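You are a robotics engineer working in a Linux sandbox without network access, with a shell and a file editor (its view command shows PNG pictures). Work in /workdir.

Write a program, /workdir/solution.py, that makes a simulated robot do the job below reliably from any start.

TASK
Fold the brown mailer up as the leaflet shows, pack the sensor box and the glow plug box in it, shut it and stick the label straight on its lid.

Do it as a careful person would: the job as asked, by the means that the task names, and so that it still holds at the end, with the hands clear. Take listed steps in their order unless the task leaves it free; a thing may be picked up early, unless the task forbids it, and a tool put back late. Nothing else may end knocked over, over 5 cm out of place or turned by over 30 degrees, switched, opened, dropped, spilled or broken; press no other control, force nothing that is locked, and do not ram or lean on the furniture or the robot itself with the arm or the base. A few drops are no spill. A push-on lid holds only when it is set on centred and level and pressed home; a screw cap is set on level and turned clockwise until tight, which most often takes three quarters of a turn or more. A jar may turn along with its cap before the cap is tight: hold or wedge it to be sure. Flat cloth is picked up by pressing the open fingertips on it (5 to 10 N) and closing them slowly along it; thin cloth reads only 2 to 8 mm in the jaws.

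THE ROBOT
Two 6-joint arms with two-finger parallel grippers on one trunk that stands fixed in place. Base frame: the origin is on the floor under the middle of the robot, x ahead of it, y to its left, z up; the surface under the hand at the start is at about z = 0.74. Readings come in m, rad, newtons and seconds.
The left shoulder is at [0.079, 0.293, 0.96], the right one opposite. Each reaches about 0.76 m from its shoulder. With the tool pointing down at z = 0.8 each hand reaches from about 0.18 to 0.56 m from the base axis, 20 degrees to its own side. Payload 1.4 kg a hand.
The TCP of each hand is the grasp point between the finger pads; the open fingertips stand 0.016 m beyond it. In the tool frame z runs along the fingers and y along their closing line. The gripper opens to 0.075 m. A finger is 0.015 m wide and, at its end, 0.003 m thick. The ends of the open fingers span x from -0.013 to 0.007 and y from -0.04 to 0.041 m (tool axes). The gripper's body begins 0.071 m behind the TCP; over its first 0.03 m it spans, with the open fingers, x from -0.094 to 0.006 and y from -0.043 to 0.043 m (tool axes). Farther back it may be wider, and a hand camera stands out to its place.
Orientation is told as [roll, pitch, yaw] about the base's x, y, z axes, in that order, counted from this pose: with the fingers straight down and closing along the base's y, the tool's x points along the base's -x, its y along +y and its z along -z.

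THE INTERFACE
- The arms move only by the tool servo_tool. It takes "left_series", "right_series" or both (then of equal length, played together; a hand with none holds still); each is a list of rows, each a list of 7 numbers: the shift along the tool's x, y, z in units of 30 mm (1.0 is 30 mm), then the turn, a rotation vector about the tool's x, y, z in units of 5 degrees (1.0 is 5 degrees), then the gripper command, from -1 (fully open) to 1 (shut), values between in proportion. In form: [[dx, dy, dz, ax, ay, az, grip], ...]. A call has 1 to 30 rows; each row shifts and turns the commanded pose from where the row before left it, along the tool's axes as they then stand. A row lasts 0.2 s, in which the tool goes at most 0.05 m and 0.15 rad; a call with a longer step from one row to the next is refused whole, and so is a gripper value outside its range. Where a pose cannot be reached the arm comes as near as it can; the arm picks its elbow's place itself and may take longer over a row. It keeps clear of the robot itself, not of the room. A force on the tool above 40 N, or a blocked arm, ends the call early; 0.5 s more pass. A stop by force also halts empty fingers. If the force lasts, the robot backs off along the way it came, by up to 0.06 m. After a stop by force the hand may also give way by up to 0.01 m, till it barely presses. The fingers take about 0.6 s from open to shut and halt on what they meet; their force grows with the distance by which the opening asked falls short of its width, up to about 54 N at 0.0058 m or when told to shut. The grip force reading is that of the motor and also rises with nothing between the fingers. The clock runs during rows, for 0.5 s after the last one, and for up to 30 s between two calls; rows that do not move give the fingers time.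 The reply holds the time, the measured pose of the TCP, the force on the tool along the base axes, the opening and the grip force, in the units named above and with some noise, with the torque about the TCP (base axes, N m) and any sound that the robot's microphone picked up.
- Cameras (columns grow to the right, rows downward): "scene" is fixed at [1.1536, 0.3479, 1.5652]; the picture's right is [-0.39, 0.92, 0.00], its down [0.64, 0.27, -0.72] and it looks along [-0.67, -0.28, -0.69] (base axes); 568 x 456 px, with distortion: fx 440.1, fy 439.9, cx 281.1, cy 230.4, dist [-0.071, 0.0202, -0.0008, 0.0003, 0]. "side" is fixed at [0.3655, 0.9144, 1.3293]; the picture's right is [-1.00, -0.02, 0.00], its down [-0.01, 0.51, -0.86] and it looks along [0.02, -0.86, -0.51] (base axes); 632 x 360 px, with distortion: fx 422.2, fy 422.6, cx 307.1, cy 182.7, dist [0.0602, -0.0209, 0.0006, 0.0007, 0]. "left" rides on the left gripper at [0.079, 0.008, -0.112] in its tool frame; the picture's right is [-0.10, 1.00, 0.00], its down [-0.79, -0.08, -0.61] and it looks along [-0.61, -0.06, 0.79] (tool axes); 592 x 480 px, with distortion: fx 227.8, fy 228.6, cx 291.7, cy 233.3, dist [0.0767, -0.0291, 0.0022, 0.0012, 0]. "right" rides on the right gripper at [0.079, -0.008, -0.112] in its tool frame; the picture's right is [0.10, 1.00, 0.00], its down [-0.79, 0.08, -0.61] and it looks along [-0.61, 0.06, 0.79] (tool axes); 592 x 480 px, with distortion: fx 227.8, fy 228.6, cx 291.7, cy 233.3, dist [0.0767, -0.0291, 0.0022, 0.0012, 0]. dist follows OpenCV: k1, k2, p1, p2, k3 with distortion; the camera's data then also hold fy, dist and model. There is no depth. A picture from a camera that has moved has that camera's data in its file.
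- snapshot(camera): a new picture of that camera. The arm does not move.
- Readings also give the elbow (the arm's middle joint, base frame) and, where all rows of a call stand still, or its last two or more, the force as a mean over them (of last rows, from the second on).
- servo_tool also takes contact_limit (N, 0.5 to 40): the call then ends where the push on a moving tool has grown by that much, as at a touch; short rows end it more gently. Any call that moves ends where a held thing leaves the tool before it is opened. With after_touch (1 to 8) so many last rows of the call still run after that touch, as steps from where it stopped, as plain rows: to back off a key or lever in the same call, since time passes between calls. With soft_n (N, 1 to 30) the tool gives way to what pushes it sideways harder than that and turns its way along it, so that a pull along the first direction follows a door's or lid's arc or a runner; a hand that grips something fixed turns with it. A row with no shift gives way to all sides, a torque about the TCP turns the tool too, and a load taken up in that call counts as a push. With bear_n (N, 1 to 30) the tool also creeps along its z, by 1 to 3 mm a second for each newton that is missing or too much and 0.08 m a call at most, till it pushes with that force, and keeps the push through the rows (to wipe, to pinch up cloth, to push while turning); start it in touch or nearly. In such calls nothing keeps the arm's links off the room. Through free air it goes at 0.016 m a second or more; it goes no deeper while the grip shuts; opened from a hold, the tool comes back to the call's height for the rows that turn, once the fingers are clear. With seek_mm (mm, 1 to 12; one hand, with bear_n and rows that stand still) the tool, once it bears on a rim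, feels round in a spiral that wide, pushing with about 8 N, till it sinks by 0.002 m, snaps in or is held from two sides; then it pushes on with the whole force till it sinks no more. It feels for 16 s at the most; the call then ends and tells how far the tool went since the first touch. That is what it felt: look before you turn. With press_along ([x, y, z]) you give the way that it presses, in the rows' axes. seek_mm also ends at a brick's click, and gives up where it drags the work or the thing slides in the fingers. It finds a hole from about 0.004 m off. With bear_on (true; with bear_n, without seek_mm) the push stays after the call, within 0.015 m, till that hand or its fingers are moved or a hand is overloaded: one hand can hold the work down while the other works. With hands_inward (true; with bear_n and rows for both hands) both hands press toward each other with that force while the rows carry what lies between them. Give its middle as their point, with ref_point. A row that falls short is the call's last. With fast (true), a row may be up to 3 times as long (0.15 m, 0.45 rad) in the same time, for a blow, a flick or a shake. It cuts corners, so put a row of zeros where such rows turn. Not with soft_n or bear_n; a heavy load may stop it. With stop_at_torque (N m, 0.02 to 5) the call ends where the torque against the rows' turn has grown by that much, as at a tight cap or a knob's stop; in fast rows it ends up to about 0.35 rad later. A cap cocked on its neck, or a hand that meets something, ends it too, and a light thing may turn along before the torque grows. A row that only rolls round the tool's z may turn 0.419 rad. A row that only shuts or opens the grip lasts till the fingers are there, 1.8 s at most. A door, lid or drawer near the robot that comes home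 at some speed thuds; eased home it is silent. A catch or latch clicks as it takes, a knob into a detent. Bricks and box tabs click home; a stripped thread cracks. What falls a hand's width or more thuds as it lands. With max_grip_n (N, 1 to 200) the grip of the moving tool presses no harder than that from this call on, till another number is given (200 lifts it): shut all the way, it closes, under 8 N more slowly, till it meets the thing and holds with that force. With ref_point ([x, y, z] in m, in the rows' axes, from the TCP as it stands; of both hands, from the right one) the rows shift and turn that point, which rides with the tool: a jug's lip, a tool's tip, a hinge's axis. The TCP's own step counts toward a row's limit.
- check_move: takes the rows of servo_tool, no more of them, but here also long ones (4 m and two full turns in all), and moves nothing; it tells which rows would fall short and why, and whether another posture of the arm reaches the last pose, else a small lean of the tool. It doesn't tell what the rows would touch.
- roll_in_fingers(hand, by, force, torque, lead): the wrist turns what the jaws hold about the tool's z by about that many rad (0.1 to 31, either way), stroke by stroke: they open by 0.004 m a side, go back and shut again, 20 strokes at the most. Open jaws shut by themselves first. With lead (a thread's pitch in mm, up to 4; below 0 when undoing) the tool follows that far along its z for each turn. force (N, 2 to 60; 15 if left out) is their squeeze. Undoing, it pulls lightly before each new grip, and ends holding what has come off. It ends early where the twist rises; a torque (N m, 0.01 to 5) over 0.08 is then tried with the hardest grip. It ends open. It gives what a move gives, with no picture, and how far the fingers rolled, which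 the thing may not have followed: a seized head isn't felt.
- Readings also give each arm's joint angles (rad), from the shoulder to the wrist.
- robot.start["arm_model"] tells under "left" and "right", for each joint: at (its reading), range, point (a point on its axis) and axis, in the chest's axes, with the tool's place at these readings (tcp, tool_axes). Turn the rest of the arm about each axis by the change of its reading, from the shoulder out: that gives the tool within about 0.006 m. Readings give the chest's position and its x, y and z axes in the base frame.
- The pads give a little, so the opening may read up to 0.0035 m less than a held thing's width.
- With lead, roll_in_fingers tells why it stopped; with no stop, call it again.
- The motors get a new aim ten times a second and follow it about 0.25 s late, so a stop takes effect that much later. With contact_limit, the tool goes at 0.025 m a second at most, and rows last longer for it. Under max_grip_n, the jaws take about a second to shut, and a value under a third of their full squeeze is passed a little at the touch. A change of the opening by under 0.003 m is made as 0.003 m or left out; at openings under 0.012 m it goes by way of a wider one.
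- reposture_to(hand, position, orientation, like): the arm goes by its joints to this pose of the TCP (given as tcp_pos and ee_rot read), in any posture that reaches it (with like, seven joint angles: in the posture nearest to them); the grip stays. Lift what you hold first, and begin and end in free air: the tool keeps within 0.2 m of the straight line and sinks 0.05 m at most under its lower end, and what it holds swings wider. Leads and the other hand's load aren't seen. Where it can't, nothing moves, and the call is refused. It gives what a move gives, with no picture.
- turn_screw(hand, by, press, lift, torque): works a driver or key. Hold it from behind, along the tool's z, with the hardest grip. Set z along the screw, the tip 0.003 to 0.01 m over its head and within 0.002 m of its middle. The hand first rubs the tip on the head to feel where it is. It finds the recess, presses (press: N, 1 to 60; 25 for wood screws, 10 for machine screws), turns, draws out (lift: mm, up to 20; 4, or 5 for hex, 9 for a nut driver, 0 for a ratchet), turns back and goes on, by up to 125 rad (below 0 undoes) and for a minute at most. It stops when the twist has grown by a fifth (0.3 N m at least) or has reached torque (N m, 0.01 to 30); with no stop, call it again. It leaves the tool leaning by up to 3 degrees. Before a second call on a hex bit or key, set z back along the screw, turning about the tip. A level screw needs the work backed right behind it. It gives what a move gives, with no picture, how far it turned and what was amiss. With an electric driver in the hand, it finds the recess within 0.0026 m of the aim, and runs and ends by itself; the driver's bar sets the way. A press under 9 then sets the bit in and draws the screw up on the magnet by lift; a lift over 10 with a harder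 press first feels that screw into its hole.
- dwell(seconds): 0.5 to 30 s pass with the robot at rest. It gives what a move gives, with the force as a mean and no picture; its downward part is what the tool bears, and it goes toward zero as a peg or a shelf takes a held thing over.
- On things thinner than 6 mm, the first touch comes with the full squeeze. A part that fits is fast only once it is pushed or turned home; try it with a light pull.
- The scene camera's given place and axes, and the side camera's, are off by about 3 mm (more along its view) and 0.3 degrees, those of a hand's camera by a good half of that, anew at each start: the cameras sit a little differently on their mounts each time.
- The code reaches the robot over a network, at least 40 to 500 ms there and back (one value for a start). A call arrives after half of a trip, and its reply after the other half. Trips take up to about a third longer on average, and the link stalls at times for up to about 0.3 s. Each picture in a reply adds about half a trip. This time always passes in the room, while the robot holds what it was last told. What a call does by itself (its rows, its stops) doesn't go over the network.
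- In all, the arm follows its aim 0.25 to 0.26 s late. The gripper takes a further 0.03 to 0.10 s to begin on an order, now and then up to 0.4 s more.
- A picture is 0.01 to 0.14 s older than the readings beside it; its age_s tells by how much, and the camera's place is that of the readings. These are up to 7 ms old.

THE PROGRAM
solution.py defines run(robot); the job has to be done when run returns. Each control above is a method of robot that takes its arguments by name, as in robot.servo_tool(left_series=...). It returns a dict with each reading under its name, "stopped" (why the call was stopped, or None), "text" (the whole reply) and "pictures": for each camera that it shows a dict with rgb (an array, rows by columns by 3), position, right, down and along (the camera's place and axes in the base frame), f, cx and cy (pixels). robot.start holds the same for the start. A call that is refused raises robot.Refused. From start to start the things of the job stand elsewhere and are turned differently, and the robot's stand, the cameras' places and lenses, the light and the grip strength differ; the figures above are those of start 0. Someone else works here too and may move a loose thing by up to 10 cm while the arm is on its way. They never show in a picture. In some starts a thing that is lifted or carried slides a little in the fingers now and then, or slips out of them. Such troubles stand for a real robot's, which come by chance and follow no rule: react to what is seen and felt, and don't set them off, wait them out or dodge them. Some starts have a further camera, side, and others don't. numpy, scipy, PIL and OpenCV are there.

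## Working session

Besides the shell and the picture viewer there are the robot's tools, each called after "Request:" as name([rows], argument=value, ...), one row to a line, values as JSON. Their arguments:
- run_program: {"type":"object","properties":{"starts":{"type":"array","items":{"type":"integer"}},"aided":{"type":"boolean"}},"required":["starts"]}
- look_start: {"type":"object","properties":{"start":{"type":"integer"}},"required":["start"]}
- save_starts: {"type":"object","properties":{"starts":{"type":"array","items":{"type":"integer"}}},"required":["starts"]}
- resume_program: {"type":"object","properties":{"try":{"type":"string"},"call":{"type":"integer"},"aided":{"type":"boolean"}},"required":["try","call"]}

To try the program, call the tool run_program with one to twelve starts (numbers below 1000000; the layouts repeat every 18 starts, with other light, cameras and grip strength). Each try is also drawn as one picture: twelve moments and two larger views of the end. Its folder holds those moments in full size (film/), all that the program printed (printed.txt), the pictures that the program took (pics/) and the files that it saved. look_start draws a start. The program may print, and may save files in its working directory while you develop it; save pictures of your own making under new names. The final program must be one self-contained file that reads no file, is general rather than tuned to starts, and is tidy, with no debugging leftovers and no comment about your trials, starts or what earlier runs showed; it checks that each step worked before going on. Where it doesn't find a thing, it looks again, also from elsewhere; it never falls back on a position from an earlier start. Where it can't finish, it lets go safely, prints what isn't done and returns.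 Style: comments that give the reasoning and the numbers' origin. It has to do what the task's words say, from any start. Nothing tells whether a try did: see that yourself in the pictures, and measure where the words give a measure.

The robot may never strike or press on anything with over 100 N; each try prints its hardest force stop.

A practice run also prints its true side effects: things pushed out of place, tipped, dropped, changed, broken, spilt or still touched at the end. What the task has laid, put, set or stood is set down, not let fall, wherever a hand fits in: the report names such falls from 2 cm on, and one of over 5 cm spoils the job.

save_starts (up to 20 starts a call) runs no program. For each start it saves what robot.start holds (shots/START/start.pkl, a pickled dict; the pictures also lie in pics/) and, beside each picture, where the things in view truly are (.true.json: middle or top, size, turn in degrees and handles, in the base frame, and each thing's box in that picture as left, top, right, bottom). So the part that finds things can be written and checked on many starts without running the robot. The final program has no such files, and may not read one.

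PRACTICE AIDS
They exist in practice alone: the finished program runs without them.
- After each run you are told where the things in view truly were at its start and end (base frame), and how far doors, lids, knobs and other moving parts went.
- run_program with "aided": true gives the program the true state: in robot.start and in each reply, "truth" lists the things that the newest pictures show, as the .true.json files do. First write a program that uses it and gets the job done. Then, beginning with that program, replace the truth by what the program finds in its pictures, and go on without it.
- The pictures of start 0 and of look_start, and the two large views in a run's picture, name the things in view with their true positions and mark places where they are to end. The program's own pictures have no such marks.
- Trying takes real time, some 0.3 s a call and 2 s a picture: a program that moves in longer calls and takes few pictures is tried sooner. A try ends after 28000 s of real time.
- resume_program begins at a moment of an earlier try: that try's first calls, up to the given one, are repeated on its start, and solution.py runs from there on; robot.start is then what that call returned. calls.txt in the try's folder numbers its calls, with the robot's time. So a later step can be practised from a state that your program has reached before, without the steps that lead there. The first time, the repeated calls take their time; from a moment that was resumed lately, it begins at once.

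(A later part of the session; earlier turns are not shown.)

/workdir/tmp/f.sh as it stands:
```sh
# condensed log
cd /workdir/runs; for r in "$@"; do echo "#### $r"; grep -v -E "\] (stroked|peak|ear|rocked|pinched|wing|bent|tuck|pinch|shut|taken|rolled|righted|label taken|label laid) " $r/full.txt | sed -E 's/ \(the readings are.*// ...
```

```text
truly, parts that move: brown mailer left wall top turns from 90 (shut) to 0 (open) degrees: 0 at the start, -0.2 to 90.5 on the way, 81.8 at the end; brown mailer right outer wall turns from 90 (shut) to 0 (open) degrees: -0 at the start, -0.1 to 90.4 on the way, 89.6 at the end; brown mailer left inner wall turns from 90 (shut) to 0 (open) degrees: 0 at the start, 0 to 99.3 on the way, 97.5 at the end; brown mailer right back ear turns from 90 (shut) to 0 (open) degrees: 0 at the start, -10.9 to 139 on the way, 89.5 at the end; brown mailer left outer wall turns from 90 (shut) to 0 (open) degrees: -0 at the start, -0.1 to 90.4 on the way, 89.6 at the end; brown mailer left back ear turns from 90 (shut) to 0 (open) degrees: 0 at the start, -23.9 to 139.9 on the way, 89.5 at the end; brown mailer right wall top turns from 90 (shut) to 0 (open) degrees: 0 at the start, -0.2 to 98.1 on the way, 85.8 at the end; brown mailer right inner wall turns from 90 (shut) to 0 (open) degrees: 0 at the start, 0 to 95.8 on the way, 93.5 at the end
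label on lid None
label on lid [20.4  4.  -0.9]
finished 908 1119.6

start 116: the program ran to its end; ended at 1278 s after 914 calls; force stops 0; side effects: none; picture: runs/070_start116/film.png
truly, at the start (base frame, m): brown mailer middle [0.26, -0.081, 0.741], turned -105.0 degrees; sensor box middle [0.403, 0.232, 0.75], turned -88.0 degrees; brown mailer inside top [0.264, -0.082, 0.743], turned -105.0 degrees; glow plug box middle [0.364, 0.383, 0.749], turned -37.0 degrees; label middle [0.24, -0.45, 0.815], turned -70.0 degrees; brown mailer back wall middle [0.345, -0.103, 0.741], turned to -0.0 degrees (shut 90.0, open 0.0); brown mailer right back ear middle [0.315, -0.213, 0.741], turned to 0.0 degrees (shut 90.0, open 0.0); brown mailer right outer wall middle [0.228, -0.204, 0.741], turned to -0.0 degrees (shut 90.0, open 0.0); brown mailer lid middle [0.428, -0.124, 0.741], turned to -0.0 degrees (shut 90.0, open 0.0); brown mailer right lid wing middle [0.401, -0.228, 0.741], turned to 0.0 degrees (shut 90.0, open 0.0); brown mailer front wall middle [0.176, -0.059, 0.741], turned to 0.0 degrees (shut 90.0, open 0.0); brown mailer left back ear middle [0.372, 0.008, 0.741], turned to 0.0 degrees (shut 90.0, open 0.0); brown mailer right wall top middle [0.219, -0.24, 0.741], turned to 0.0 degrees (shut 90.0, open 0.0); brown mailer left wall top middle [0.301, 0.078, 0.741], turned to 0.0 degrees (shut 90.0, open 0.0); brown mailer left outer wall middle [0.292, 0.042, 0.741], turned to -0.0 degrees (shut 90.0, open 0.0); brown mailer left inner wall middle [0.31, 0.113, 0.741], turned to 0.0 degrees (shut 90.0, open 0.0)
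truly, at the end (base frame, m): brown mailer middle [0.421, 0.029, 0.741], turned -38.0 degrees; label middle [0.438, 0.014, 0.808], turned -38.0 degrees; label feeder middle [0.28, -0.435, 0.777], turned -70.0 degrees; brown mailer left wall top middle [0.35, 0.085, 0.809], turned to 78.2 degrees (shut 90.0, open 0.0); brown mailer left outer wall middle [0.348, 0.087, 0.775], turned to 89.7 degrees (shut 90.0, open 0.0); brown mailer left inner wall middle [0.353, 0.082, 0.777], turned to 101.1 degrees (shut 90.0, open 0.0); brown mailer left front ear middle [0.331, 0.061, 0.774], turned to 89.5 degrees (shut 90.0, open 0.0); brown mailer back wall middle [0.454, 0.071, 0.775], turned to 91.1 degrees (shut 90.0, open 0.0); brown mailer lid middle [0.421, 0.029, 0.806], turned to 91.5 degrees (shut 90.0, open 0.0); brown mailer front wall middle [0.388, -0.014, 0.775], turned to 89.3 degrees (shut 90.0, open 0.0); brown mailer tuck flap middle [0.389, -0.011, 0.774], turned to 88.2 degrees (shut 90.0, open 0.0); brown mailer right wall top middle [0.492, -0.027, 0.809], turned to 83.0 degrees (shut 90.0, open 0.0); brown mailer right lid wing middle [0.485, -0.019, 0.782], turned to 94.9 degrees (shut 90.0, open 0.0); brown mailer right outer wall middle [0.495, -0.029, 0.775], turned to 89.6 degrees (shut 90.0, open 0.0); brown mailer right inner wall middle [0.489, -0.024, 0.776], turned to 96.4 degrees (shut 90.0, open 0.0)
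truly, parts that move: brown mailer back wall turns from 90 (shut) to 0 (open) degrees: -0 at the start, -0 to 143.7 on the way, 91.1 at the end; brown mailer right back ear turns from 90 (shut) to 0 (open) degrees: 0 at the start, -8.5 to 144.3 on the way, 89.5 at the end; brown mailer right outer wall turns from 90 (shut) to 0 (open) degrees: -0 at the start, -0.2 to 90.4 on the way, 89.6 at the end; brown mailer lid turns from 90 (shut) to 0 (open) degrees: -0 at the start, -17.4 to 91.5 on the way, 91.5 at the end; brown mailer right lid wing turns from 90 (shut) to 0 (open) degrees: 0 at the start, -6.5 to 160.1 on the way, 94.9 at the end; brown mailer front wall turns from 90 (shut) to 0 (open) degrees: 0 at the start, 0 to 152.7 on the way, 89.3 at the end; brown mailer left back ear turns from 90 (shut) to 0 (open) degrees: 0 at the start, -20 to 138.8 on the way, 89.5 at the end; brown mailer right wall top turns from 90 (shut) to 0 (open) degrees: 0 at the start, -0.1 to 99.3 on the way, 83 at the end
label on lid None
label on lid [22.6 -2.  -0.9]
finished 914 1278.2

start 114: the program ran to its end; ended at 520 s after 323 calls; force stops 0; side effects: none; picture: runs/070_start114/film.png
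truly, at the start (base frame, m): brown mailer middle [0.544, 0.076, 0.741], turned 35.0 degrees; sensor box middle [0.696, 0.415, 0.75], turned 102.0 degrees; brown mailer inside top [0.542, 0.08, 0.743], turned 35.0 degrees; glow plug box middle [0.434, 0.455, 0.749], turned -153.0 degrees; label middle [0.419, -0.304, 0.815], turned -55.0 degrees; brown mailer tuck flap middle [0.396, 0.285, 0.741], turned to -0.0 degrees (shut 90.0, open 0.0); brown mailer lid middle [0.444, 0.218, 0.741], turned to -0.0 degrees (shut 90.0, open 0.0); brown mailer left lid wing middle [0.357, 0.156, 0.741], turned to 0.0 degrees (shut 90.0, open 0.0); brown mailer right lid wing middle [0.531, 0.28, 0.741], turned to 0.0 degrees (shut 90.0, open 0.0); brown mailer left inner wall middle [0.381, -0.039, 0.741], turned to 0.0 degrees (shut 90.0, open 0.0); brown mailer back wall middle [0.494, 0.148, 0.741], turned to -0.0 degrees (shut 90.0, open 0.0); brown mailer left wall top middle [0.411, -0.018, 0.741], turned to 0.0 degrees (shut 90.0, open 0.0); brown mailer left back ear middle [0.402, 0.081, 0.741], turned to 0.0 degrees (shut 90.0, open 0.0); brown mailer left outer wall middle [0.441, 0.003, 0.741], turned to -0.0 degrees (shut 90.0, open 0.0); brown mailer right back ear middle [0.587, 0.213, 0.741], turned to 0.0 degrees (shut 90.0, open 0.0); brown mailer left front ear middle [0.501, -0.06, 0.741], turned to -0.0 degrees (shut 90.0, open 0.0)
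truly, at the end (base frame, m): brown mailer middle [0.39, 0.079, 0.741], turned -31.0 degrees; sensor box middle [0.799, 0.398, 0.75], turned 141.0 degrees; brown mailer inside top [0.392, 0.083, 0.743], turned -31.0 degrees; glow plug box middle [0.434, 0.455, 0.749], turned -153.0 degrees; label middle [0.419, -0.304, 0.815], turned -55.0 degrees; brown mailer left lid wing middle [0.345, 0.212, 0.855], turned to -0.7 degrees (shut 90.0, open 0.0); brown mailer tuck flap middle [0.445, 0.172, 0.935], turned to 16.4 degrees (shut 90.0, open 0.0); brown mailer left back ear middle [0.327, 0.195, 0.771], turned to -10.7 degrees (shut 90.0, open 0.0); brown mailer lid middle [0.436, 0.157, 0.855], turned to -0.6 degrees (shut 90.0, open 0.0); label feeder middle [0.455, -0.279, 0.777], turned -55.0 degrees; brown mailer left inner wall middle [0.218, 0.181, 0.741], turned to -0.0 degrees (shut 90.0, open 0.0); brown mailer left wall top middle [0.249, 0.163, 0.742], turned to -0.0 degrees (shut 90.0, open 0.0); brown mailer left outer wall middle [0.281, 0.144, 0.742], turned to 0.0 degrees (shut 90.0, open 0.0); brown mailer back wall middle [0.423, 0.134, 0.774], turned to 72.5 degrees (shut 90.0, open 0.0); brown mailer right lid wing middle [0.529, 0.103, 0.855], turned to -1.4 degrees (shut 90.0, open 0.0); brown mailer left front ear middle [0.249, 0.064, 0.75], turned to 0.1 degrees (shut 90.0, open 0.0)
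truly, parts that move: brown mailer tuck flap turns from 90 (shut) to 0 (open) degrees: -0 at the start, -0 to 34.7 on the way, 16.4 at the end; brown mailer lid turns from 90 (shut) to 0 (open) degrees: -0 at the start, -17.5 to 44.7 on the way, -0.6 at the end; brown mailer left lid wing turns from 90 (shut) to 0 (open) degrees: 0 at the start, -0.7 to 0.3 on the way, -0.7 at the end; brown mailer right lid wing turns from 90 (shut) to 0 (open) degrees: 0 at the start, -5.1 to 0.1 on the way, -1.4 at the end; brown mailer left inner wall turns from 90 (shut) to 0 (open) degrees: 0 at the start, 0 to 0 on the way, -0 at the end; brown mailer back wall turns from 90 (shut) to 0 (open) degrees: -0 at the start, -0.1 to 144.9 on the way, 72.5 at the end; brown mailer left wall top turns from 90 (shut) to 0 (open) degrees: 0 at the start, 0 to 0 on the way, -0 at the end; brown mailer left back ear turns from 90 (shut) to 0 (open) degrees: 0 at the start, -23.4 to 0 on the way, -10.7 at the end
FAILED raising the front wall did not succeed ['raising the front wall']
finished 323 518.0

start 115: the program ran to its end; ended at 1406 s after 933 calls; force stops 0; side effects: none; picture: runs/070_start115/film.png
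truly, at the start (base frame, m): brown mailer middle [0.376, 0.196, 0.741], turned -132.0 degrees; sensor box middle [0.447, 0.45, 0.75], turned -117.0 degrees; brown mailer inside top [0.379, 0.193, 0.743], turned -132.0 degrees; glow plug box middle [0.27, 0.425, 0.749], turned -67.0 degrees; label middle [0.455, -0.189, 0.815], turned -115.0 degrees; brown mailer right inner wall middle [0.243, 0.046, 0.741], turned to 0.0 degrees (shut 90.0, open 0.0); brown mailer right wall top middle [0.267, 0.073, 0.741], turned to 0.0 degrees (shut 90.0, open 0.0); brown mailer right outer wall middle [0.292, 0.101, 0.741], turned to -0.0 degrees (shut 90.0, open 0.0); brown mailer right back ear middle [0.365, 0.053, 0.741], turned to 0.0 degrees (shut 90.0, open 0.0); brown mailer right front ear middle [0.236, 0.168, 0.741], turned to -0.0 degrees (shut 90.0, open 0.0); brown mailer right lid wing middle [0.434, 0.0, 0.741], turned to 0.0 degrees (shut 90.0, open 0.0); brown mailer front wall middle [0.311, 0.254, 0.741], turned to 0.0 degrees (shut 90.0, open 0.0); brown mailer back wall middle [0.442, 0.137, 0.741], turned to -0.0 degrees (shut 90.0, open 0.0); brown mailer left front ear middle [0.388, 0.338, 0.741], turned to -0.0 degrees (shut 90.0, open 0.0); brown mailer lid middle [0.506, 0.08, 0.741], turned to -0.0 degrees (shut 90.0, open 0.0); brown mailer left outer wall middle [0.461, 0.29, 0.741], turned to -0.0 degrees (shut 90.0, open 0.0)
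truly, at the end (base frame, m): brown mailer middle [0.346, -0.045, 0.741], turned -91.0 degrees; label middle [0.35, -0.067, 0.808], turned -92.0 degrees; brown mailer right wall top middle [0.345, -0.135, 0.809], turned to 89.1 degrees (shut 90.0, open 0.0); brown mailer right outer wall middle [0.345, -0.138, 0.775], turned to 89.6 degrees (shut 90.0, open 0.0); brown mailer right inner wall middle [0.345, -0.131, 0.776], turned to 90.3 degrees (shut 90.0, open 0.0); brown mailer right lid wing middle [0.346, -0.123, 0.782], turned to 98.3 degrees (shut 90.0, open 0.0); label feeder middle [0.494, -0.207, 0.777], turned -115.0 degrees; brown mailer left wall top middle [0.348, 0.046, 0.809], turned to 82.8 degrees (shut 90.0, open 0.0); brown mailer lid middle [0.347, -0.045, 0.806], turned to 91.5 degrees (shut 90.0, open 0.0); brown mailer left outer wall middle [0.348, 0.049, 0.775], turned to 89.6 degrees (shut 90.0, open 0.0); brown mailer front wall middle [0.292, -0.044, 0.775], turned to 89.3 degrees (shut 90.0, open 0.0); brown mailer tuck flap middle [0.295, -0.044, 0.774], turned to 88.1 degrees (shut 90.0, open 0.0); brown mailer left inner wall middle [0.348, 0.042, 0.776], turned to 96.5 degrees (shut 90.0, open 0.0); brown mailer left lid wing middle [0.349, 0.034, 0.782], turned to 97.7 degrees (shut 90.0, open 0.0); brown mailer back wall middle [0.4, -0.046, 0.775], turned to 91.0 degrees (shut 90.0, open 0.0)
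truly, parts that move: brown mailer right inner wall turns from 90 (shut) to 0 (open) degrees: 0 at the start, 0 to 96.3 on the way, 90.3 at the end; brown mailer right wall top turns from 90 (shut) to 0 (open) degrees: 0 at the start, -0.3 to 99.1 on the way, 89.1 at the end; brown mailer right outer wall turns from 90 (shut) to 0 (open) degrees: -0 at the start, -0.2 to 90.4 on the way, 89.6 at the end; brown mailer right back ear turns from 90 (shut) to 0 (open) degrees: 0 at the start, -9.7 to 140.5 on the way, 89.5 at the end; brown mailer right front ear turns from 90 (shut) to 0 (open) degrees: -0 at the start, -27.9 to 145.2 on the way, 89.5 at the end; brown mailer right lid wing turns from 90 (shut) to 0 (open) degrees: 0 at the start, -7.9 to 165.4 on the way, 98.3 at the end; brown mailer front wall turns from 90 (shut) to 0 (open) degrees: 0 at the start, 0 to 146.8 on the way, 89.3 at the end; brown mailer back wall turns from 90 (shut) to 0 (open) degrees: -0 at the start, -0 to 144.4 on the way, 91 at the end
label on lid None
label on lid [22.4  4.6 -0.7]
finished 933 1406.3

start 119: the program ran to its end; ended at 1618 s after 1204 calls; force stops 0; side effects: none; picture: runs/070_start119/film.png
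truly, at the start (base frame, m): brown mailer middle [0.445, 0.05, 0.741], turned 165.0 degrees; sensor box middle [0.4, 0.471, 0.75], turned 146.0 degrees; brown mailer inside top [0.444, 0.046, 0.743], turned 165.0 degrees; glow plug box middle [0.451, 0.336, 0.749], turned -86.0 degrees; label middle [0.321, -0.332, 0.815], turned -101.0 degrees; brown mailer right back ear middle [0.313, -0.005, 0.741], turned to 0.0 degrees (shut 90.0, open 0.0); brown mailer right lid wing middle [0.298, -0.091, 0.741], turned to 0.0 degrees (shut 90.0, open 0.0); brown mailer right front ear middle [0.357, 0.162, 0.741], turned to -0.0 degrees (shut 90.0, open 0.0); brown mailer right wall top middle [0.287, 0.091, 0.741], turned to 0.0 degrees (shut 90.0, open 0.0); brown mailer right outer wall middle [0.322, 0.082, 0.741], turned to -0.0 degrees (shut 90.0, open 0.0); brown mailer right inner wall middle [0.252, 0.101, 0.741], turned to 0.0 degrees (shut 90.0, open 0.0); brown mailer lid middle [0.401, -0.118, 0.741], turned to -0.0 degrees (shut 90.0, open 0.0); brown mailer back wall middle [0.423, -0.035, 0.741], turned to -0.0 degrees (shut 90.0, open 0.0); brown mailer front wall middle [0.467, 0.134, 0.741], turned to 0.0 degrees (shut 90.0, open 0.0); brown mailer tuck flap middle [0.38, -0.198, 0.741], turned to -0.0 degrees (shut 90.0, open 0.0); brown mailer left lid wing middle [0.504, -0.145, 0.741], turned to 0.0 degrees (shut 90.0, open 0.0)
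truly, at the end (base frame, m): brown mailer middle [0.378, 0.093, 0.741], turned -89.0 degrees; sensor box middle [0.402, 0.096, 0.753], turned 91.0 degrees; brown mailer inside top [0.382, 0.093, 0.743], turned -89.0 degrees; glow plug box middle [0.352, 0.11, 0.752], turned -89.0 degrees; label middle [0.321, -0.332, 0.815], turned -101.0 degrees; label feeder middle [0.363, -0.341, 0.777], turned -101.0 degrees; brown mailer left inner wall middle [0.375, 0.258, 0.793], turned to 59.3 degrees (shut 90.0, open 0.0); brown mailer left wall top middle [0.375, 0.255, 0.758], turned to 16.7 degrees (shut 90.0, open 0.0); brown mailer left lid wing middle [0.469, 0.201, 0.854], turned to 0.7 degrees (shut 90.0, open 0.0); brown mailer left front ear middle [0.345, 0.185, 0.774], turned to 83.8 degrees (shut 90.0, open 0.0); brown mailer left outer wall middle [0.376, 0.219, 0.749], turned to 12.9 degrees (shut 90.0, open 0.0); brown mailer left back ear middle [0.418, 0.19, 0.779], turned to 75.8 degrees (shut 90.0, open 0.0); brown mailer front wall middle [0.323, 0.092, 0.775], turned to 88.3 degrees (shut 90.0, open 0.0); brown mailer tuck flap middle [0.491, 0.095, 0.933], turned to 14.5 degrees (shut 90.0, open 0.0); brown mailer lid middle [0.471, 0.095, 0.854], turned to -1.0 degrees (shut 90.0, open 0.0); brown mailer right wall top middle [0.38, -0.052, 0.788], turned to 33.5 degrees (shut 90.0, open 0.0)
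truly, parts that move: brown mailer right back ear turns from 90 (shut) to 0 (open) degrees: 0 at the start, -11.6 to 147.8 on the way, 80.6 at the end; brown mailer right lid wing turns from 90 (shut) to 0 (open) degrees: 0 at the start, -6.6 to 14.1 on the way, 1.1 at the end; brown mailer right front ear turns from 90 (shut) to 0 (open) degrees: -0 at the start, -27.9 to 145.3 on the way, 85.7 at the end; brown mailer right wall top turns from 90 (shut) to 0 (open) degrees: 0 at the start, -0.5 to 60.7 on the way, 33.5 at the end; brown mailer right outer wall turns from 90 (shut) to 0 (open) degrees: -0 at the start, -0.1 to 90.9 on the way, 40.4 at the end; brown mailer right inner wall turns from 90 (shut) to 0 (open) degrees: 0 at the start, 0 to 124.4 on the way, 72.1 at the end; brown mailer lid turns from 90 (shut) to 0 (open) degrees: -0 at the start, -16.9 to 31.4 on the way, -1 at the end; brown mailer back wall turns from 90 (shut) to 0 (open) degrees: -0 at the start, -0 to 143.2 on the way, 71.4 at the end
FAILED bending the tuck did not succeed ['bending the tuck']
finished 1204 1618.0

start 122: the program ran to its end; ended at 1287 s after 1041 calls; force stops 0; side effects: none; picture: runs/070_start122/film.png
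truly, at the start (base frame, m): brown mailer middle [0.279, 0.078, 0.741], turned -88.0 degrees; sensor box middle [0.359, 0.337, 0.75], turned -100.0 degrees; brown mailer inside top [0.283, 0.078, 0.743], turned -88.0 degrees; glow plug box middle [0.516, 0.302, 0.749], turned -65.0 degrees; label middle [0.427, -0.219, 0.815], turned -110.0 degrees; brown mailer right outer wall middle [0.283, -0.049, 0.741], turned to -0.0 degrees (shut 90.0, open 0.0); brown mailer right wall top middle [0.285, -0.086, 0.741], turned to 0.0 degrees (shut 90.0, open 0.0); brown mailer right inner wall middle [0.286, -0.122, 0.741], turned to 0.0 degrees (shut 90.0, open 0.0); brown mailer right front ear middle [0.197, -0.039, 0.741], turned to -0.0 degrees (shut 90.0, open 0.0); brown mailer left wall top middle [0.272, 0.241, 0.741], turned to 0.0 degrees (shut 90.0, open 0.0); brown mailer left outer wall middle [0.274, 0.205, 0.741], turned to -0.0 degrees (shut 90.0, open 0.0); brown mailer left back ear middle [0.36, 0.195, 0.741], turned to 0.0 degrees (shut 90.0, open 0.0); brown mailer left inner wall middle [0.271, 0.278, 0.741], turned to 0.0 degrees (shut 90.0, open 0.0); brown mailer right back ear middle [0.369, -0.033, 0.741], turned to 0.0 degrees (shut 90.0, open 0.0); brown mailer front wall middle [0.191, 0.074, 0.741], turned to -0.0 degrees (shut 90.0, open 0.0); brown mailer left lid wing middle [0.448, 0.191, 0.741], turned to 0.0 degrees (shut 90.0, open 0.0)
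truly, at the end (base frame, m): label middle [0.369, 0.043, 0.808], turned -105.0 degrees; brown mailer left wall top middle [0.396, 0.151, 0.809], turned to 84.4 degrees (shut 90.0, open 0.0); label feeder middle [0.468, -0.233, 0.777], turned -110.0 degrees; brown mailer left outer wall middle [0.397, 0.154, 0.775], turned to 89.6 degrees (shut 90.0, open 0.0); brown mailer left inner wall middle [0.395, 0.147, 0.776], turned to 94.9 degrees (shut 90.0, open 0.0); brown mailer left lid wing middle [0.395, 0.141, 0.782], turned to 93.7 degrees (shut 90.0, open 0.0); brown mailer front wall middle [0.32, 0.078, 0.775], turned to 89.3 degrees (shut 90.0, open 0.0); brown mailer tuck flap middle [0.323, 0.077, 0.774], turned to 88.1 degrees (shut 90.0, open 0.0); brown mailer lid middle [0.373, 0.064, 0.806], turned to 91.5 degrees (shut 90.0, open 0.0); brown mailer right wall top middle [0.348, -0.023, 0.809], turned to 85.0 degrees (shut 90.0, open 0.0); brown mailer right outer wall middle [0.348, -0.027, 0.775], turned to 89.6 degrees (shut 90.0, open 0.0); brown mailer back wall middle [0.424, 0.05, 0.775], turned to 91.1 degrees (shut 90.0, open 0.0); brown mailer right inner wall middle [0.349, -0.02, 0.776], turned to 94.3 degrees (shut 90.0, open 0.0); brown mailer right lid wing middle [0.352, -0.015, 0.781], turned to 91.7 degrees (shut 90.0, open 0.0)
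truly, parts that move: brown mailer right outer wall turns from 90 (shut) to 0 (open) degrees: -0 at the start, -0 to 90.4 on the way, 89.6 at the end; brown mailer right wall top turns from 90 (shut) to 0 (open) degrees: 0 at the start, -0.3 to 99.5 on the way, 85 at the end; brown mailer right inner wall turns from 90 (shut) to 0 (open) degrees: 0 at the start, 0 to 98.7 on the way, 94.3 at the end; brown mailer right front ear turns from 90 (shut) to 0 (open) degrees: -0 at the start, -1.3 to 146.1 on the way, 89.5 at the end; brown mailer left wall top turns from 90 (shut) to 0 (open) degrees: 0 at the start, -0.2 to 96.3 on the way, 84.4 at the end; brown mailer left outer wall turns from 90 (shut) to 0 (open) degrees: -0 at the start, -0.3 to 90.4 on the way, 89.6 at the end; brown mailer left back ear turns from 90 (shut) to 0 (open) degrees: 0 at the start, -25.7 to 142.6 on the way, 89.5 at the end; brown mailer left inner wall turns from 90 (shut) to 0 (open) degrees: 0 at the start, 0 to 98.2 on the way, 94.9 at the end
label on lid None
label on lid [20.4  1.4  0. ]
finished 1041 1286.8

start 108: the program ran to its end; ended at 1250 s after 922 calls; force stops 0; side effects: none; picture: runs/070_start108/film.png
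truly, at the start (base frame, m): brown mailer middle [0.543, -0.049, 0.741], turned 40.0 degrees; sensor box middle [0.584, 0.277, 0.75], turned 66.0 degrees; brown mailer inside top [0.541, -0.046, 0.743], turned 40.0 degrees; glow plug box middle [0.365, 0.363, 0.749], turned -57.0 degrees; label middle [0.501, -0.43, 0.815], turned -101.0 degrees; brown mailer left back ear middle [0.401, -0.056, 0.741], turned to 0.0 degrees (shut 90.0, open 0.0); brown mailer left inner wall middle [0.39, -0.177, 0.741], turned to 0.0 degrees (shut 90.0, open 0.0); brown mailer left wall top middle [0.417, -0.154, 0.741], turned to 0.0 degrees (shut 90.0, open 0.0); brown mailer left lid wing middle [0.35, 0.016, 0.741], turned to 0.0 degrees (shut 90.0, open 0.0); brown mailer left outer wall middle [0.446, -0.13, 0.741], turned to -0.0 degrees (shut 90.0, open 0.0); brown mailer tuck flap middle [0.38, 0.148, 0.741], turned to -0.0 degrees (shut 90.0, open 0.0); brown mailer back wall middle [0.487, 0.018, 0.741], turned to -0.0 degrees (shut 90.0, open 0.0); brown mailer left front ear middle [0.511, -0.188, 0.741], turned to -0.0 degrees (shut 90.0, open 0.0); brown mailer lid middle [0.432, 0.084, 0.741], turned to -0.0 degrees (shut 90.0, open 0.0); brown mailer right lid wing middle [0.514, 0.153, 0.741], turned to 0.0 degrees (shut 90.0, open 0.0); brown mailer front wall middle [0.599, -0.116, 0.741], turned to 0.0 degrees (shut 90.0, open 0.0)
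truly, at the end (base frame, m): label middle [0.378, 0.038, 0.808], turned -104.0 degrees; brown mailer left wall top middle [0.4, 0.148, 0.809], turned to 85.8 degrees (shut 90.0, open 0.0); brown mailer left outer wall middle [0.401, 0.151, 0.775], turned to 89.6 degrees (shut 90.0, open 0.0); brown mailer left inner wall middle [0.399, 0.144, 0.776], turned to 93.6 degrees (shut 90.0, open 0.0); brown mailer left lid wing middle [0.399, 0.138, 0.782], turned to 94.7 degrees (shut 90.0, open 0.0); brown mailer front wall middle [0.324, 0.075, 0.775], turned to 89.3 degrees (shut 90.0, open 0.0); brown mailer tuck flap middle [0.327, 0.074, 0.774], turned to 88.1 degrees (shut 90.0, open 0.0); brown mailer lid middle [0.377, 0.061, 0.806], turned to 91.5 degrees (shut 90.0, open 0.0); label feeder middle [0.543, -0.438, 0.777], turned -101.0 degrees; brown mailer right wall top middle [0.354, -0.026, 0.809], turned to 82.2 degrees (shut 90.0, open 0.0); brown mailer right outer wall middle [0.353, -0.03, 0.775], turned to 89.6 degrees (shut 90.0, open 0.0); brown mailer right inner wall middle [0.355, -0.023, 0.776], turned to 97.2 degrees (shut 90.0, open 0.0); brown mailer back wall middle [0.428, 0.047, 0.775], turned to 91.0 degrees (shut 90.0, open 0.0)
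truly, parts that move: brown mailer left back ear turns from 90 (shut) to 0 (open) degrees: 0 at the start, -25.6 to 144.5 on the way, 89.5 at the end; brown mailer left inner wall turns from 90 (shut) to 0 (open) degrees: 0 at the start, -0.1 to 100.2 on the way, 93.6 at the end; brown mailer left wall top turns from 90 (shut) to 0 (open) degrees: 0 at the start, -0.2 to 96 on the way, 85.8 at the end; brown mailer left lid wing turns from 90 (shut) to 0 (open) degrees: 0 at the start, 0 to 162.2 on the way, 94.7 at the end; brown mailer left outer wall turns from 90 (shut) to 0 (open) degrees: -0 at the start, -0.1 to 90.4 on the way, 89.6 at the end; brown mailer tuck flap turns from 90 (shut) to 0 (open) degrees: -0 at the start, -0 to 115.2 on the way, 88.1 at the end; brown mailer back wall turns from 90 (shut) to 0 (open) degrees: -0 at the start, -0 to 145.7 on the way, 91 at the end; brown mailer left front ear turns from 90 (shut) to 0 (open) degrees: -0 at the start, -27.9 to 146.2 on the way, 89.5 at the end
label on lid None
label on lid [21.   6.6  0.7]
finished 922 1250.1

start 109: the program ran to its end; ended at 1575 s after 967 calls; force stops 0; side effects: none; picture: runs/070_start109/film.png
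truly, at the start (base frame, m): brown mailer middle [0.471, 0.086, 0.741], turned -44.0 degrees; sensor box middle [0.391, 0.435, 0.75], turned 142.0 degrees; brown mailer inside top [0.473, 0.089, 0.743], turned -44.0 degrees; glow plug box middle [0.525, 0.424, 0.749], turned 44.0 degrees; label middle [0.477, -0.326, 0.815], turned -94.0 degrees; brown mailer left inner wall middle [0.326, 0.225, 0.741], turned to 0.0 degrees (shut 90.0, open 0.0); brown mailer left wall top middle [0.353, 0.2, 0.741], turned to 0.0 degrees (shut 90.0, open 0.0); brown mailer left outer wall middle [0.379, 0.174, 0.741], turned to -0.0 degrees (shut 90.0, open 0.0); brown mailer left back ear middle [0.448, 0.227, 0.741], turned to 0.0 degrees (shut 90.0, open 0.0); brown mailer left front ear middle [0.329, 0.103, 0.741], turned to -0.0 degrees (shut 90.0, open 0.0); brown mailer front wall middle [0.41, 0.024, 0.741], turned to 0.0 degrees (shut 90.0, open 0.0); brown mailer left lid wing middle [0.514, 0.285, 0.741], turned to 0.0 degrees (shut 90.0, open 0.0); brown mailer back wall middle [0.531, 0.149, 0.741], turned to -0.0 degrees (shut 90.0, open 0.0); brown mailer right front ear middle [0.493, -0.055, 0.741], turned to -0.0 degrees (shut 90.0, open 0.0); brown mailer lid middle [0.591, 0.211, 0.741], turned to -0.0 degrees (shut 90.0, open 0.0); brown mailer tuck flap middle [0.648, 0.27, 0.741], turned to -0.0 degrees (shut 90.0, open 0.0)
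truly, at the end (base frame, m): label middle [0.362, 0.043, 0.808], turned -106.0 degrees; brown mailer left wall top middle [0.39, 0.15, 0.809], turned to 84.5 degrees (shut 90.0, open 0.0); brown mailer left outer wall middle [0.391, 0.153, 0.775], turned to 89.6 degrees (shut 90.0, open 0.0); brown mailer left inner wall middle [0.389, 0.146, 0.776], turned to 94.8 degrees (shut 90.0, open 0.0); brown mailer left lid wing middle [0.389, 0.138, 0.782], turned to 98.4 degrees (shut 90.0, open 0.0); label feeder middle [0.52, -0.329, 0.777], turned -94.0 degrees; brown mailer front wall middle [0.314, 0.076, 0.775], turned to 89.3 degrees (shut 90.0, open 0.0); brown mailer tuck flap middle [0.317, 0.076, 0.774], turned to 88.2 degrees (shut 90.0, open 0.0); brown mailer lid middle [0.367, 0.062, 0.806], turned to 91.5 degrees (shut 90.0, open 0.0); brown mailer right wall top middle [0.344, -0.025, 0.809], turned to 82.3 degrees (shut 90.0, open 0.0); brown mailer right outer wall middle [0.343, -0.028, 0.775], turned to 89.6 degrees (shut 90.0, open 0.0); brown mailer right inner wall middle [0.345, -0.021, 0.776], turned to 97.0 degrees (shut 90.0, open 0.0); brown mailer back wall middle [0.419, 0.049, 0.775], turned to 91.1 degrees (shut 90.0, open 0.0)
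truly, parts that move: brown mailer left inner wall turns from 90 (shut) to 0 (open) degrees: 0 at the start, 0 to 100.6 on the way, 94.8 at the end; brown mailer left wall top turns from 90 (shut) to 0 (open) degrees: 0 at the start, -0.2 to 96.3 on the way, 84.5 at the end; brown mailer left outer wall turns from 90 (shut) to 0 (open) degrees: -0 at the start, -0.1 to 90.4 on the way, 89.6 at the end; brown mailer left back ear turns from 90 (shut) to 0 (open) degrees: 0 at the start, -23.4 to 143.2 on the way, 89.5 at the end; brown mailer left front ear turns from 90 (shut) to 0 (open) degrees: -0 at the start, -40 to 145.8 on the way, 89.5 at the end; brown mailer front wall turns from 90 (shut) to 0 (open) degrees: 0 at the start, 0 to 149.9 on the way, 89.3 at the end; brown mailer left lid wing turns from 90 (shut) to 0 (open) degrees: 0 at the start, 0 to 165 on the way, 98.4 at the end; brown mailer back wall turns from 90 (shut) to 0 (open) degrees: -0 at the start, -0 to 144.9 on the way, 91.1 at the end
label on lid None
label on lid [20.2 -0.6 -1.4]
finished 967 1575.2

start 111: the program ran to its end; ended at 1485 s after 1246 calls; force stops 0; side effects: none; picture: runs/070_start111/film.png
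truly, at the start (base frame, m): brown mailer middle [0.439, 0.108, 0.741], turned -64.0 degrees; sensor box middle [0.507, 0.553, 0.75], turned 140.0 degrees; brown mailer inside top [0.443, 0.11, 0.743], turned -64.0 degrees; glow plug box middle [0.398, 0.463, 0.749], turned 75.0 degrees; label middle [0.38, -0.268, 0.815], turned -92.0 degrees; brown mailer left inner wall middle [0.352, 0.288, 0.741], turned to 0.0 degrees (shut 90.0, open 0.0); brown mailer left wall top middle [0.367, 0.256, 0.741], turned to 0.0 degrees (shut 90.0, open 0.0); brown mailer front wall middle [0.361, 0.07, 0.741], turned to 0.0 degrees (shut 90.0, open 0.0); brown mailer right front ear middle [0.411, -0.032, 0.741], turned to -0.0 degrees (shut 90.0, open 0.0); brown mailer left outer wall middle [0.384, 0.222, 0.741], turned to -0.0 degrees (shut 90.0, open 0.0); brown mailer left front ear middle [0.312, 0.173, 0.741], turned to -0.0 degrees (shut 90.0, open 0.0); brown mailer left back ear middle [0.467, 0.248, 0.741], turned to 0.0 degrees (shut 90.0, open 0.0); brown mailer right outer wall middle [0.495, -0.006, 0.741], turned to -0.0 degrees (shut 90.0, open 0.0); brown mailer right wall top middle [0.511, -0.039, 0.741], turned to 0.0 degrees (shut 90.0, open 0.0); brown mailer right inner wall middle [0.527, -0.072, 0.741], turned to 0.0 degrees (shut 90.0, open 0.0); label feeder middle [0.423, -0.269, 0.777], turned -92.0 degrees
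truly, at the end (base frame, m): label middle [0.397, -0.008, 0.808], turned -70.0 degrees; label feeder middle [0.423, -0.27, 0.777], turned -92.0 degrees; brown mailer left wall top middle [0.358, 0.097, 0.809], turned to 82.3 degrees (shut 90.0, open 0.0); brown mailer left outer wall middle [0.357, 0.1, 0.775], turned to 89.6 degrees (shut 90.0, open 0.0); brown mailer left inner wall middle [0.359, 0.093, 0.776], turned to 97.0 degrees (shut 90.0, open 0.0); brown mailer left lid wing middle [0.363, 0.087, 0.782], turned to 95.8 degrees (shut 90.0, open 0.0); brown mailer right wall top middle [0.418, -0.073, 0.809], turned to 85.8 degrees (shut 90.0, open 0.0); brown mailer right outer wall middle [0.419, -0.076, 0.775], turned to 89.6 degrees (shut 90.0, open 0.0); brown mailer right inner wall middle [0.417, -0.07, 0.776], turned to 93.6 degrees (shut 90.0, open 0.0); brown mailer right lid wing middle [0.416, -0.063, 0.782], turned to 95.1 degrees (shut 90.0, open 0.0); brown mailer lid middle [0.388, 0.012, 0.806], turned to 91.4 degrees (shut 90.0, open 0.0); brown mailer front wall middle [0.337, -0.007, 0.775], turned to 89.3 degrees (shut 90.0, open 0.0); brown mailer tuck flap middle [0.339, -0.006, 0.774], turned to 88.2 degrees (shut 90.0, open 0.0); brown mailer back wall middle [0.438, 0.03, 0.775], turned to 91.1 degrees (shut 90.0, open 0.0)
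truly, parts that move: brown mailer left inner wall turns from 90 (shut) to 0 (open) degrees: 0 at the start, 0 to 103.4 on the way, 97 at the end; brown mailer left wall top turns from 90 (shut) to 0 (open) degrees: 0 at the start, -0.2 to 88.3 on the way, 82.3 at the end; brown mailer front wall turns from 90 (shut) to 0 (open) degrees: 0 at the start, 0 to 146.8 on the way, 89.3 at the end; brown mailer right front ear turns from 90 (shut) to 0 (open) degrees: -0 at the start, -27.9 to 148.8 on the way, 89.5 at the end; brown mailer left outer wall turns from 90 (shut) to 0 (open) degrees: -0 at the start, -0 to 90.4 on the way, 89.6 at the end; brown mailer left front ear turns from 90 (shut) to 0 (open) degrees: -0 at the start, -27.9 to 145.5 on the way, 89.5 at the end; brown mailer left back ear turns from 90 (shut) to 0 (open) degrees: 0 at the start, -20.1 to 140.9 on the way, 89.5 at the end; brown mailer right outer wall turns from 90 (shut) to 0 (open) degrees: -0 at the start, -0 to 90.4 on the way, 89.6 at the end
label on lid None
label on lid [21.6  1.2  0.7]
finished 1246 1485.0

start 113: the program ran to its end; ended at 1162 s after 881 calls; force stops 0; side effects: none; picture: runs/070_start113/film.png
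truly, at the start (base frame, m): brown mailer middle [0.344, 0.004, 0.741], turned -88.0 degrees; sensor box middle [0.43, 0.476, 0.75], turned -87.0 degrees; brown mailer inside top [0.348, 0.004, 0.743], turned -88.0 degrees; glow plug box middle [0.455, 0.292, 0.749], turned 173.0 degrees; label middle [0.396, -0.409, 0.815], turned -106.0 degrees; brown mailer left inner wall middle [0.337, 0.204, 0.741], turned to 0.0 degrees (shut 90.0, open 0.0); brown mailer left wall top middle [0.339, 0.168, 0.741], turned to 0.0 degrees (shut 90.0, open 0.0); brown mailer right outer wall middle [0.348, -0.123, 0.741], turned to -0.0 degrees (shut 90.0, open 0.0); brown mailer left outer wall middle [0.34, 0.131, 0.741], turned to -0.0 degrees (shut 90.0, open 0.0); brown mailer right front ear middle [0.261, -0.113, 0.741], turned to -0.0 degrees (shut 90.0, open 0.0); brown mailer right wall top middle [0.349, -0.16, 0.741], turned to 0.0 degrees (shut 90.0, open 0.0); brown mailer right inner wall middle [0.35, -0.196, 0.741], turned to 0.0 degrees (shut 90.0, open 0.0); brown mailer left back ear middle [0.426, 0.12, 0.741], turned to 0.0 degrees (shut 90.0, open 0.0); brown mailer right back ear middle [0.433, -0.107, 0.741], turned to 0.0 degrees (shut 90.0, open 0.0); brown mailer left front ear middle [0.254, 0.115, 0.741], turned to -0.0 degrees (shut 90.0, open 0.0); brown mailer front wall middle [0.257, 0.001, 0.741], turned to 0.0 degrees (shut 90.0, open 0.0)
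truly, at the end (base frame, m): brown mailer middle [0.412, 0.035, 0.741], turned -57.0 degrees; label middle [0.427, 0.02, 0.808], turned -58.0 degrees; label feeder middle [0.437, -0.421, 0.777], turned -106.0 degrees; brown mailer left wall top middle [0.363, 0.111, 0.809], turned to 82.2 degrees (shut 90.0, open 0.0); brown mailer left outer wall middle [0.361, 0.114, 0.775], turned to 89.6 degrees (shut 90.0, open 0.0); brown mailer left inner wall middle [0.365, 0.108, 0.776], turned to 97.2 degrees (shut 90.0, open 0.0); brown mailer left lid wing middle [0.37, 0.103, 0.782], turned to 95.6 degrees (shut 90.0, open 0.0); brown mailer right front ear middle [0.435, -0.057, 0.774], turned to 89.5 degrees (shut 90.0, open 0.0); brown mailer lid middle [0.412, 0.035, 0.806], turned to 91.5 degrees (shut 90.0, open 0.0); brown mailer right wall top middle [0.461, -0.041, 0.809], turned to 84.2 degrees (shut 90.0, open 0.0); brown mailer back wall middle [0.457, 0.064, 0.775], turned to 91.1 degrees (shut 90.0, open 0.0); brown mailer right outer wall middle [0.463, -0.043, 0.775], turned to 89.6 degrees (shut 90.0, open 0.0); brown mailer right inner wall middle [0.459, -0.037, 0.776], turned to 95.2 degrees (shut 90.0, open 0.0); brown mailer right lid wing middle [0.456, -0.03, 0.782], turned to 96.9 degrees (shut 90.0, open 0.0); brown mailer front wall middle [0.366, 0.005, 0.775], turned to 89.3 degrees (shut 90.0, open 0.0); brown mailer tuck flap middle [0.369, 0.007, 0.774], turned to 88.2 degrees (shut 90.0, open 0.0)
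truly, parts that move: brown mailer left inner wall turns from 90 (shut) to 0 (open) degrees: 0 at the start, 0 to 99 on the way, 97.2 at the end; brown mailer left wall top turns from 90 (shut) to 0 (open) degrees: 0 at the start, -0.4 to 90.8 on the way, 82.2 at the end; brown mailer right outer wall turns from 90 (shut) to 0 (open) degrees: -0 at the start, -0.2 to 90.4 on the way, 89.6 at the end; brown mailer left outer wall turns from 90 (shut) to 0 (open) degrees: -0 at the start, -0.1 to 90.4 on the way, 89.6 at the end; brown mailer right front ear turns from 90 (shut) to 0 (open) degrees: -0 at the start, -27.9 to 146.6 on the way, 89.5 at the end; brown mailer right wall top turns from 90 (shut) to 0 (open) degrees: 0 at the start, -0.3 to 98.2 on the way, 84.2 at the end; brown mailer right inner wall turns from 90 (shut) to 0 (open) degrees: 0 at the start, 0 to 98 on the way, 95.2 at the end; brown mailer left back ear turns from 90 (shut) to 0 (open) degrees: 0 at the start, -19.7 to 142.7 on the way, 89.5 at the end
label on lid None
label on lid [20.2  4.6 -1.6]
finished 881 1162.0
```

```bash
cd /workdir && ls runs | tail -15 && wc -l src/*.py && cat tmp/g.sh && sh tmp/g.sh 070_start114 2>/dev/null | cut -c1-300
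```

```text
069_start107
069_start110
069_start116
070_start103
070_start106
070_start107
070_start108
070_start109
070_start111
070_start113
070_start114
070_start115
070_start116
070_start119
070_start122
    94 src/10_base.py
   101 src/20_kin.py
    61 src/25_shape.py
   139 src/30_mailer.py
   182 src/40_vision.py
   238 src/45_track.py
   130 src/47_things.py
   278 src/50_rig.py
   186 src/60_aims.py
   305 src/70_watch.py
   414 src/75_handle.py
   442 src/80_job.py
    15 src/90_run.py
  2585 total
# only what is unusual
cd /workdir; for r in "$@"; do sh tmp/f.sh $r 9999 | sed -E 's/ PLACE\(-?1?[0-9],-?1?[0-9],-?[01]\.[0-9]\)//g; s/ \[[0-9]+\] glance (left|right) 1 ?(front=[0-9]+ )?/ /g; s/ [LR](T=82|I=97)//g; s/ +/ /g' ; done
#### 070_start114
 table 0.285 0.730 [32] label (425,-302,-54) err (6,2,1) [32] glow (437,461,27) err (3,6,0) [33] PEER left [383.2 240. 740. ] True [36] sens (700,421,102) err (4,6,-0) [36] cal (549,81,36) easel [882.6 69.3 -0.2]
 == moving sensor box out of way [40] sens (669,513,101) err (-0,8,0) [44] sens (667,515,101) err (-2,10,0) [48] sens (699,471,117) err (1,5,1) [52] sens (697,470,114) err (-1,4,-2) [56] sens (699,519,106) err (1,8,5) [60] sens (695,520,106) err (-3,9,5) [64] sens (727,477,117) err (-1,5,1) [68] sen
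 == moving sensor box out of way moving sensor box out of way: left hand cannot reach where it has to go [95] look 0.91
 == moving sensor box out of way to [400. 20.] -30 [106] look 0.95 (487,43,3) to [400. 20.] -30 [110] glance right 1 [118] look 0.97 (409,10,-30) moving sensor box out of way: left hand cannot reach where it has to go [124] look 0.96 
 == moving sensor box out of way to [425. 80.] 0 [135] look 0.97 (440,87,1) moving sensor box out of way: left hand cannot reach where it has to go [141] look 0.92 
 == moving sensor box out of way to [362.5 80. ] -10 [155] look 0.96 (362,78,-7) moving sensor box out of way: left hand cannot reach where it has to go [161] look 0.90 
 == lifting front flap's edge to [362.5 0. ] -10 room 1.21 [172] look 0.93 (367,-1,-10) [188] look 0.92 (368,4,-11) front=15 
 == lifting tuck flap's edge [203] look 0.96 (365,-7,-11) tuck=14 
 == raising back wall [256] look 0.82 (368,-10,-12) back=85 LBE=-11 RBE=-11 
 == raising front wall to [400. 80.] -35 room 0.72 [271] look 0.86 (394,82,-31) back=73 tuck=20 to [487.5 100. ] -65 room 0.86 raising front wall: arm would touch robot [282] look 0.93 lid=3 tuck=12 
 == raising front wall to [487.5 100. ] -65 room 0.86 raising front wall: arm would touch robot [293] look 0.94 LBE=-8 !tuck=10(16)
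 == raising front wall to [475. 100.] -60 room 1.13 raising front wall: arm would touch robot [303] look 0.94 LFE=4 
 == raising front wall to [475. 100.] -60 room 1.13 raising front wall: arm would touch robot [313] look 0.94 
 == raising front wall to [475. 100.] -60 room 1.13 raising front wall: arm would touch robot [323] look 0.94 !tuck=10(16) FAILED raising front wall did not succeed ['raising front wall'] finished 323 518.0 == ckpt end call 323
#### 9999
```

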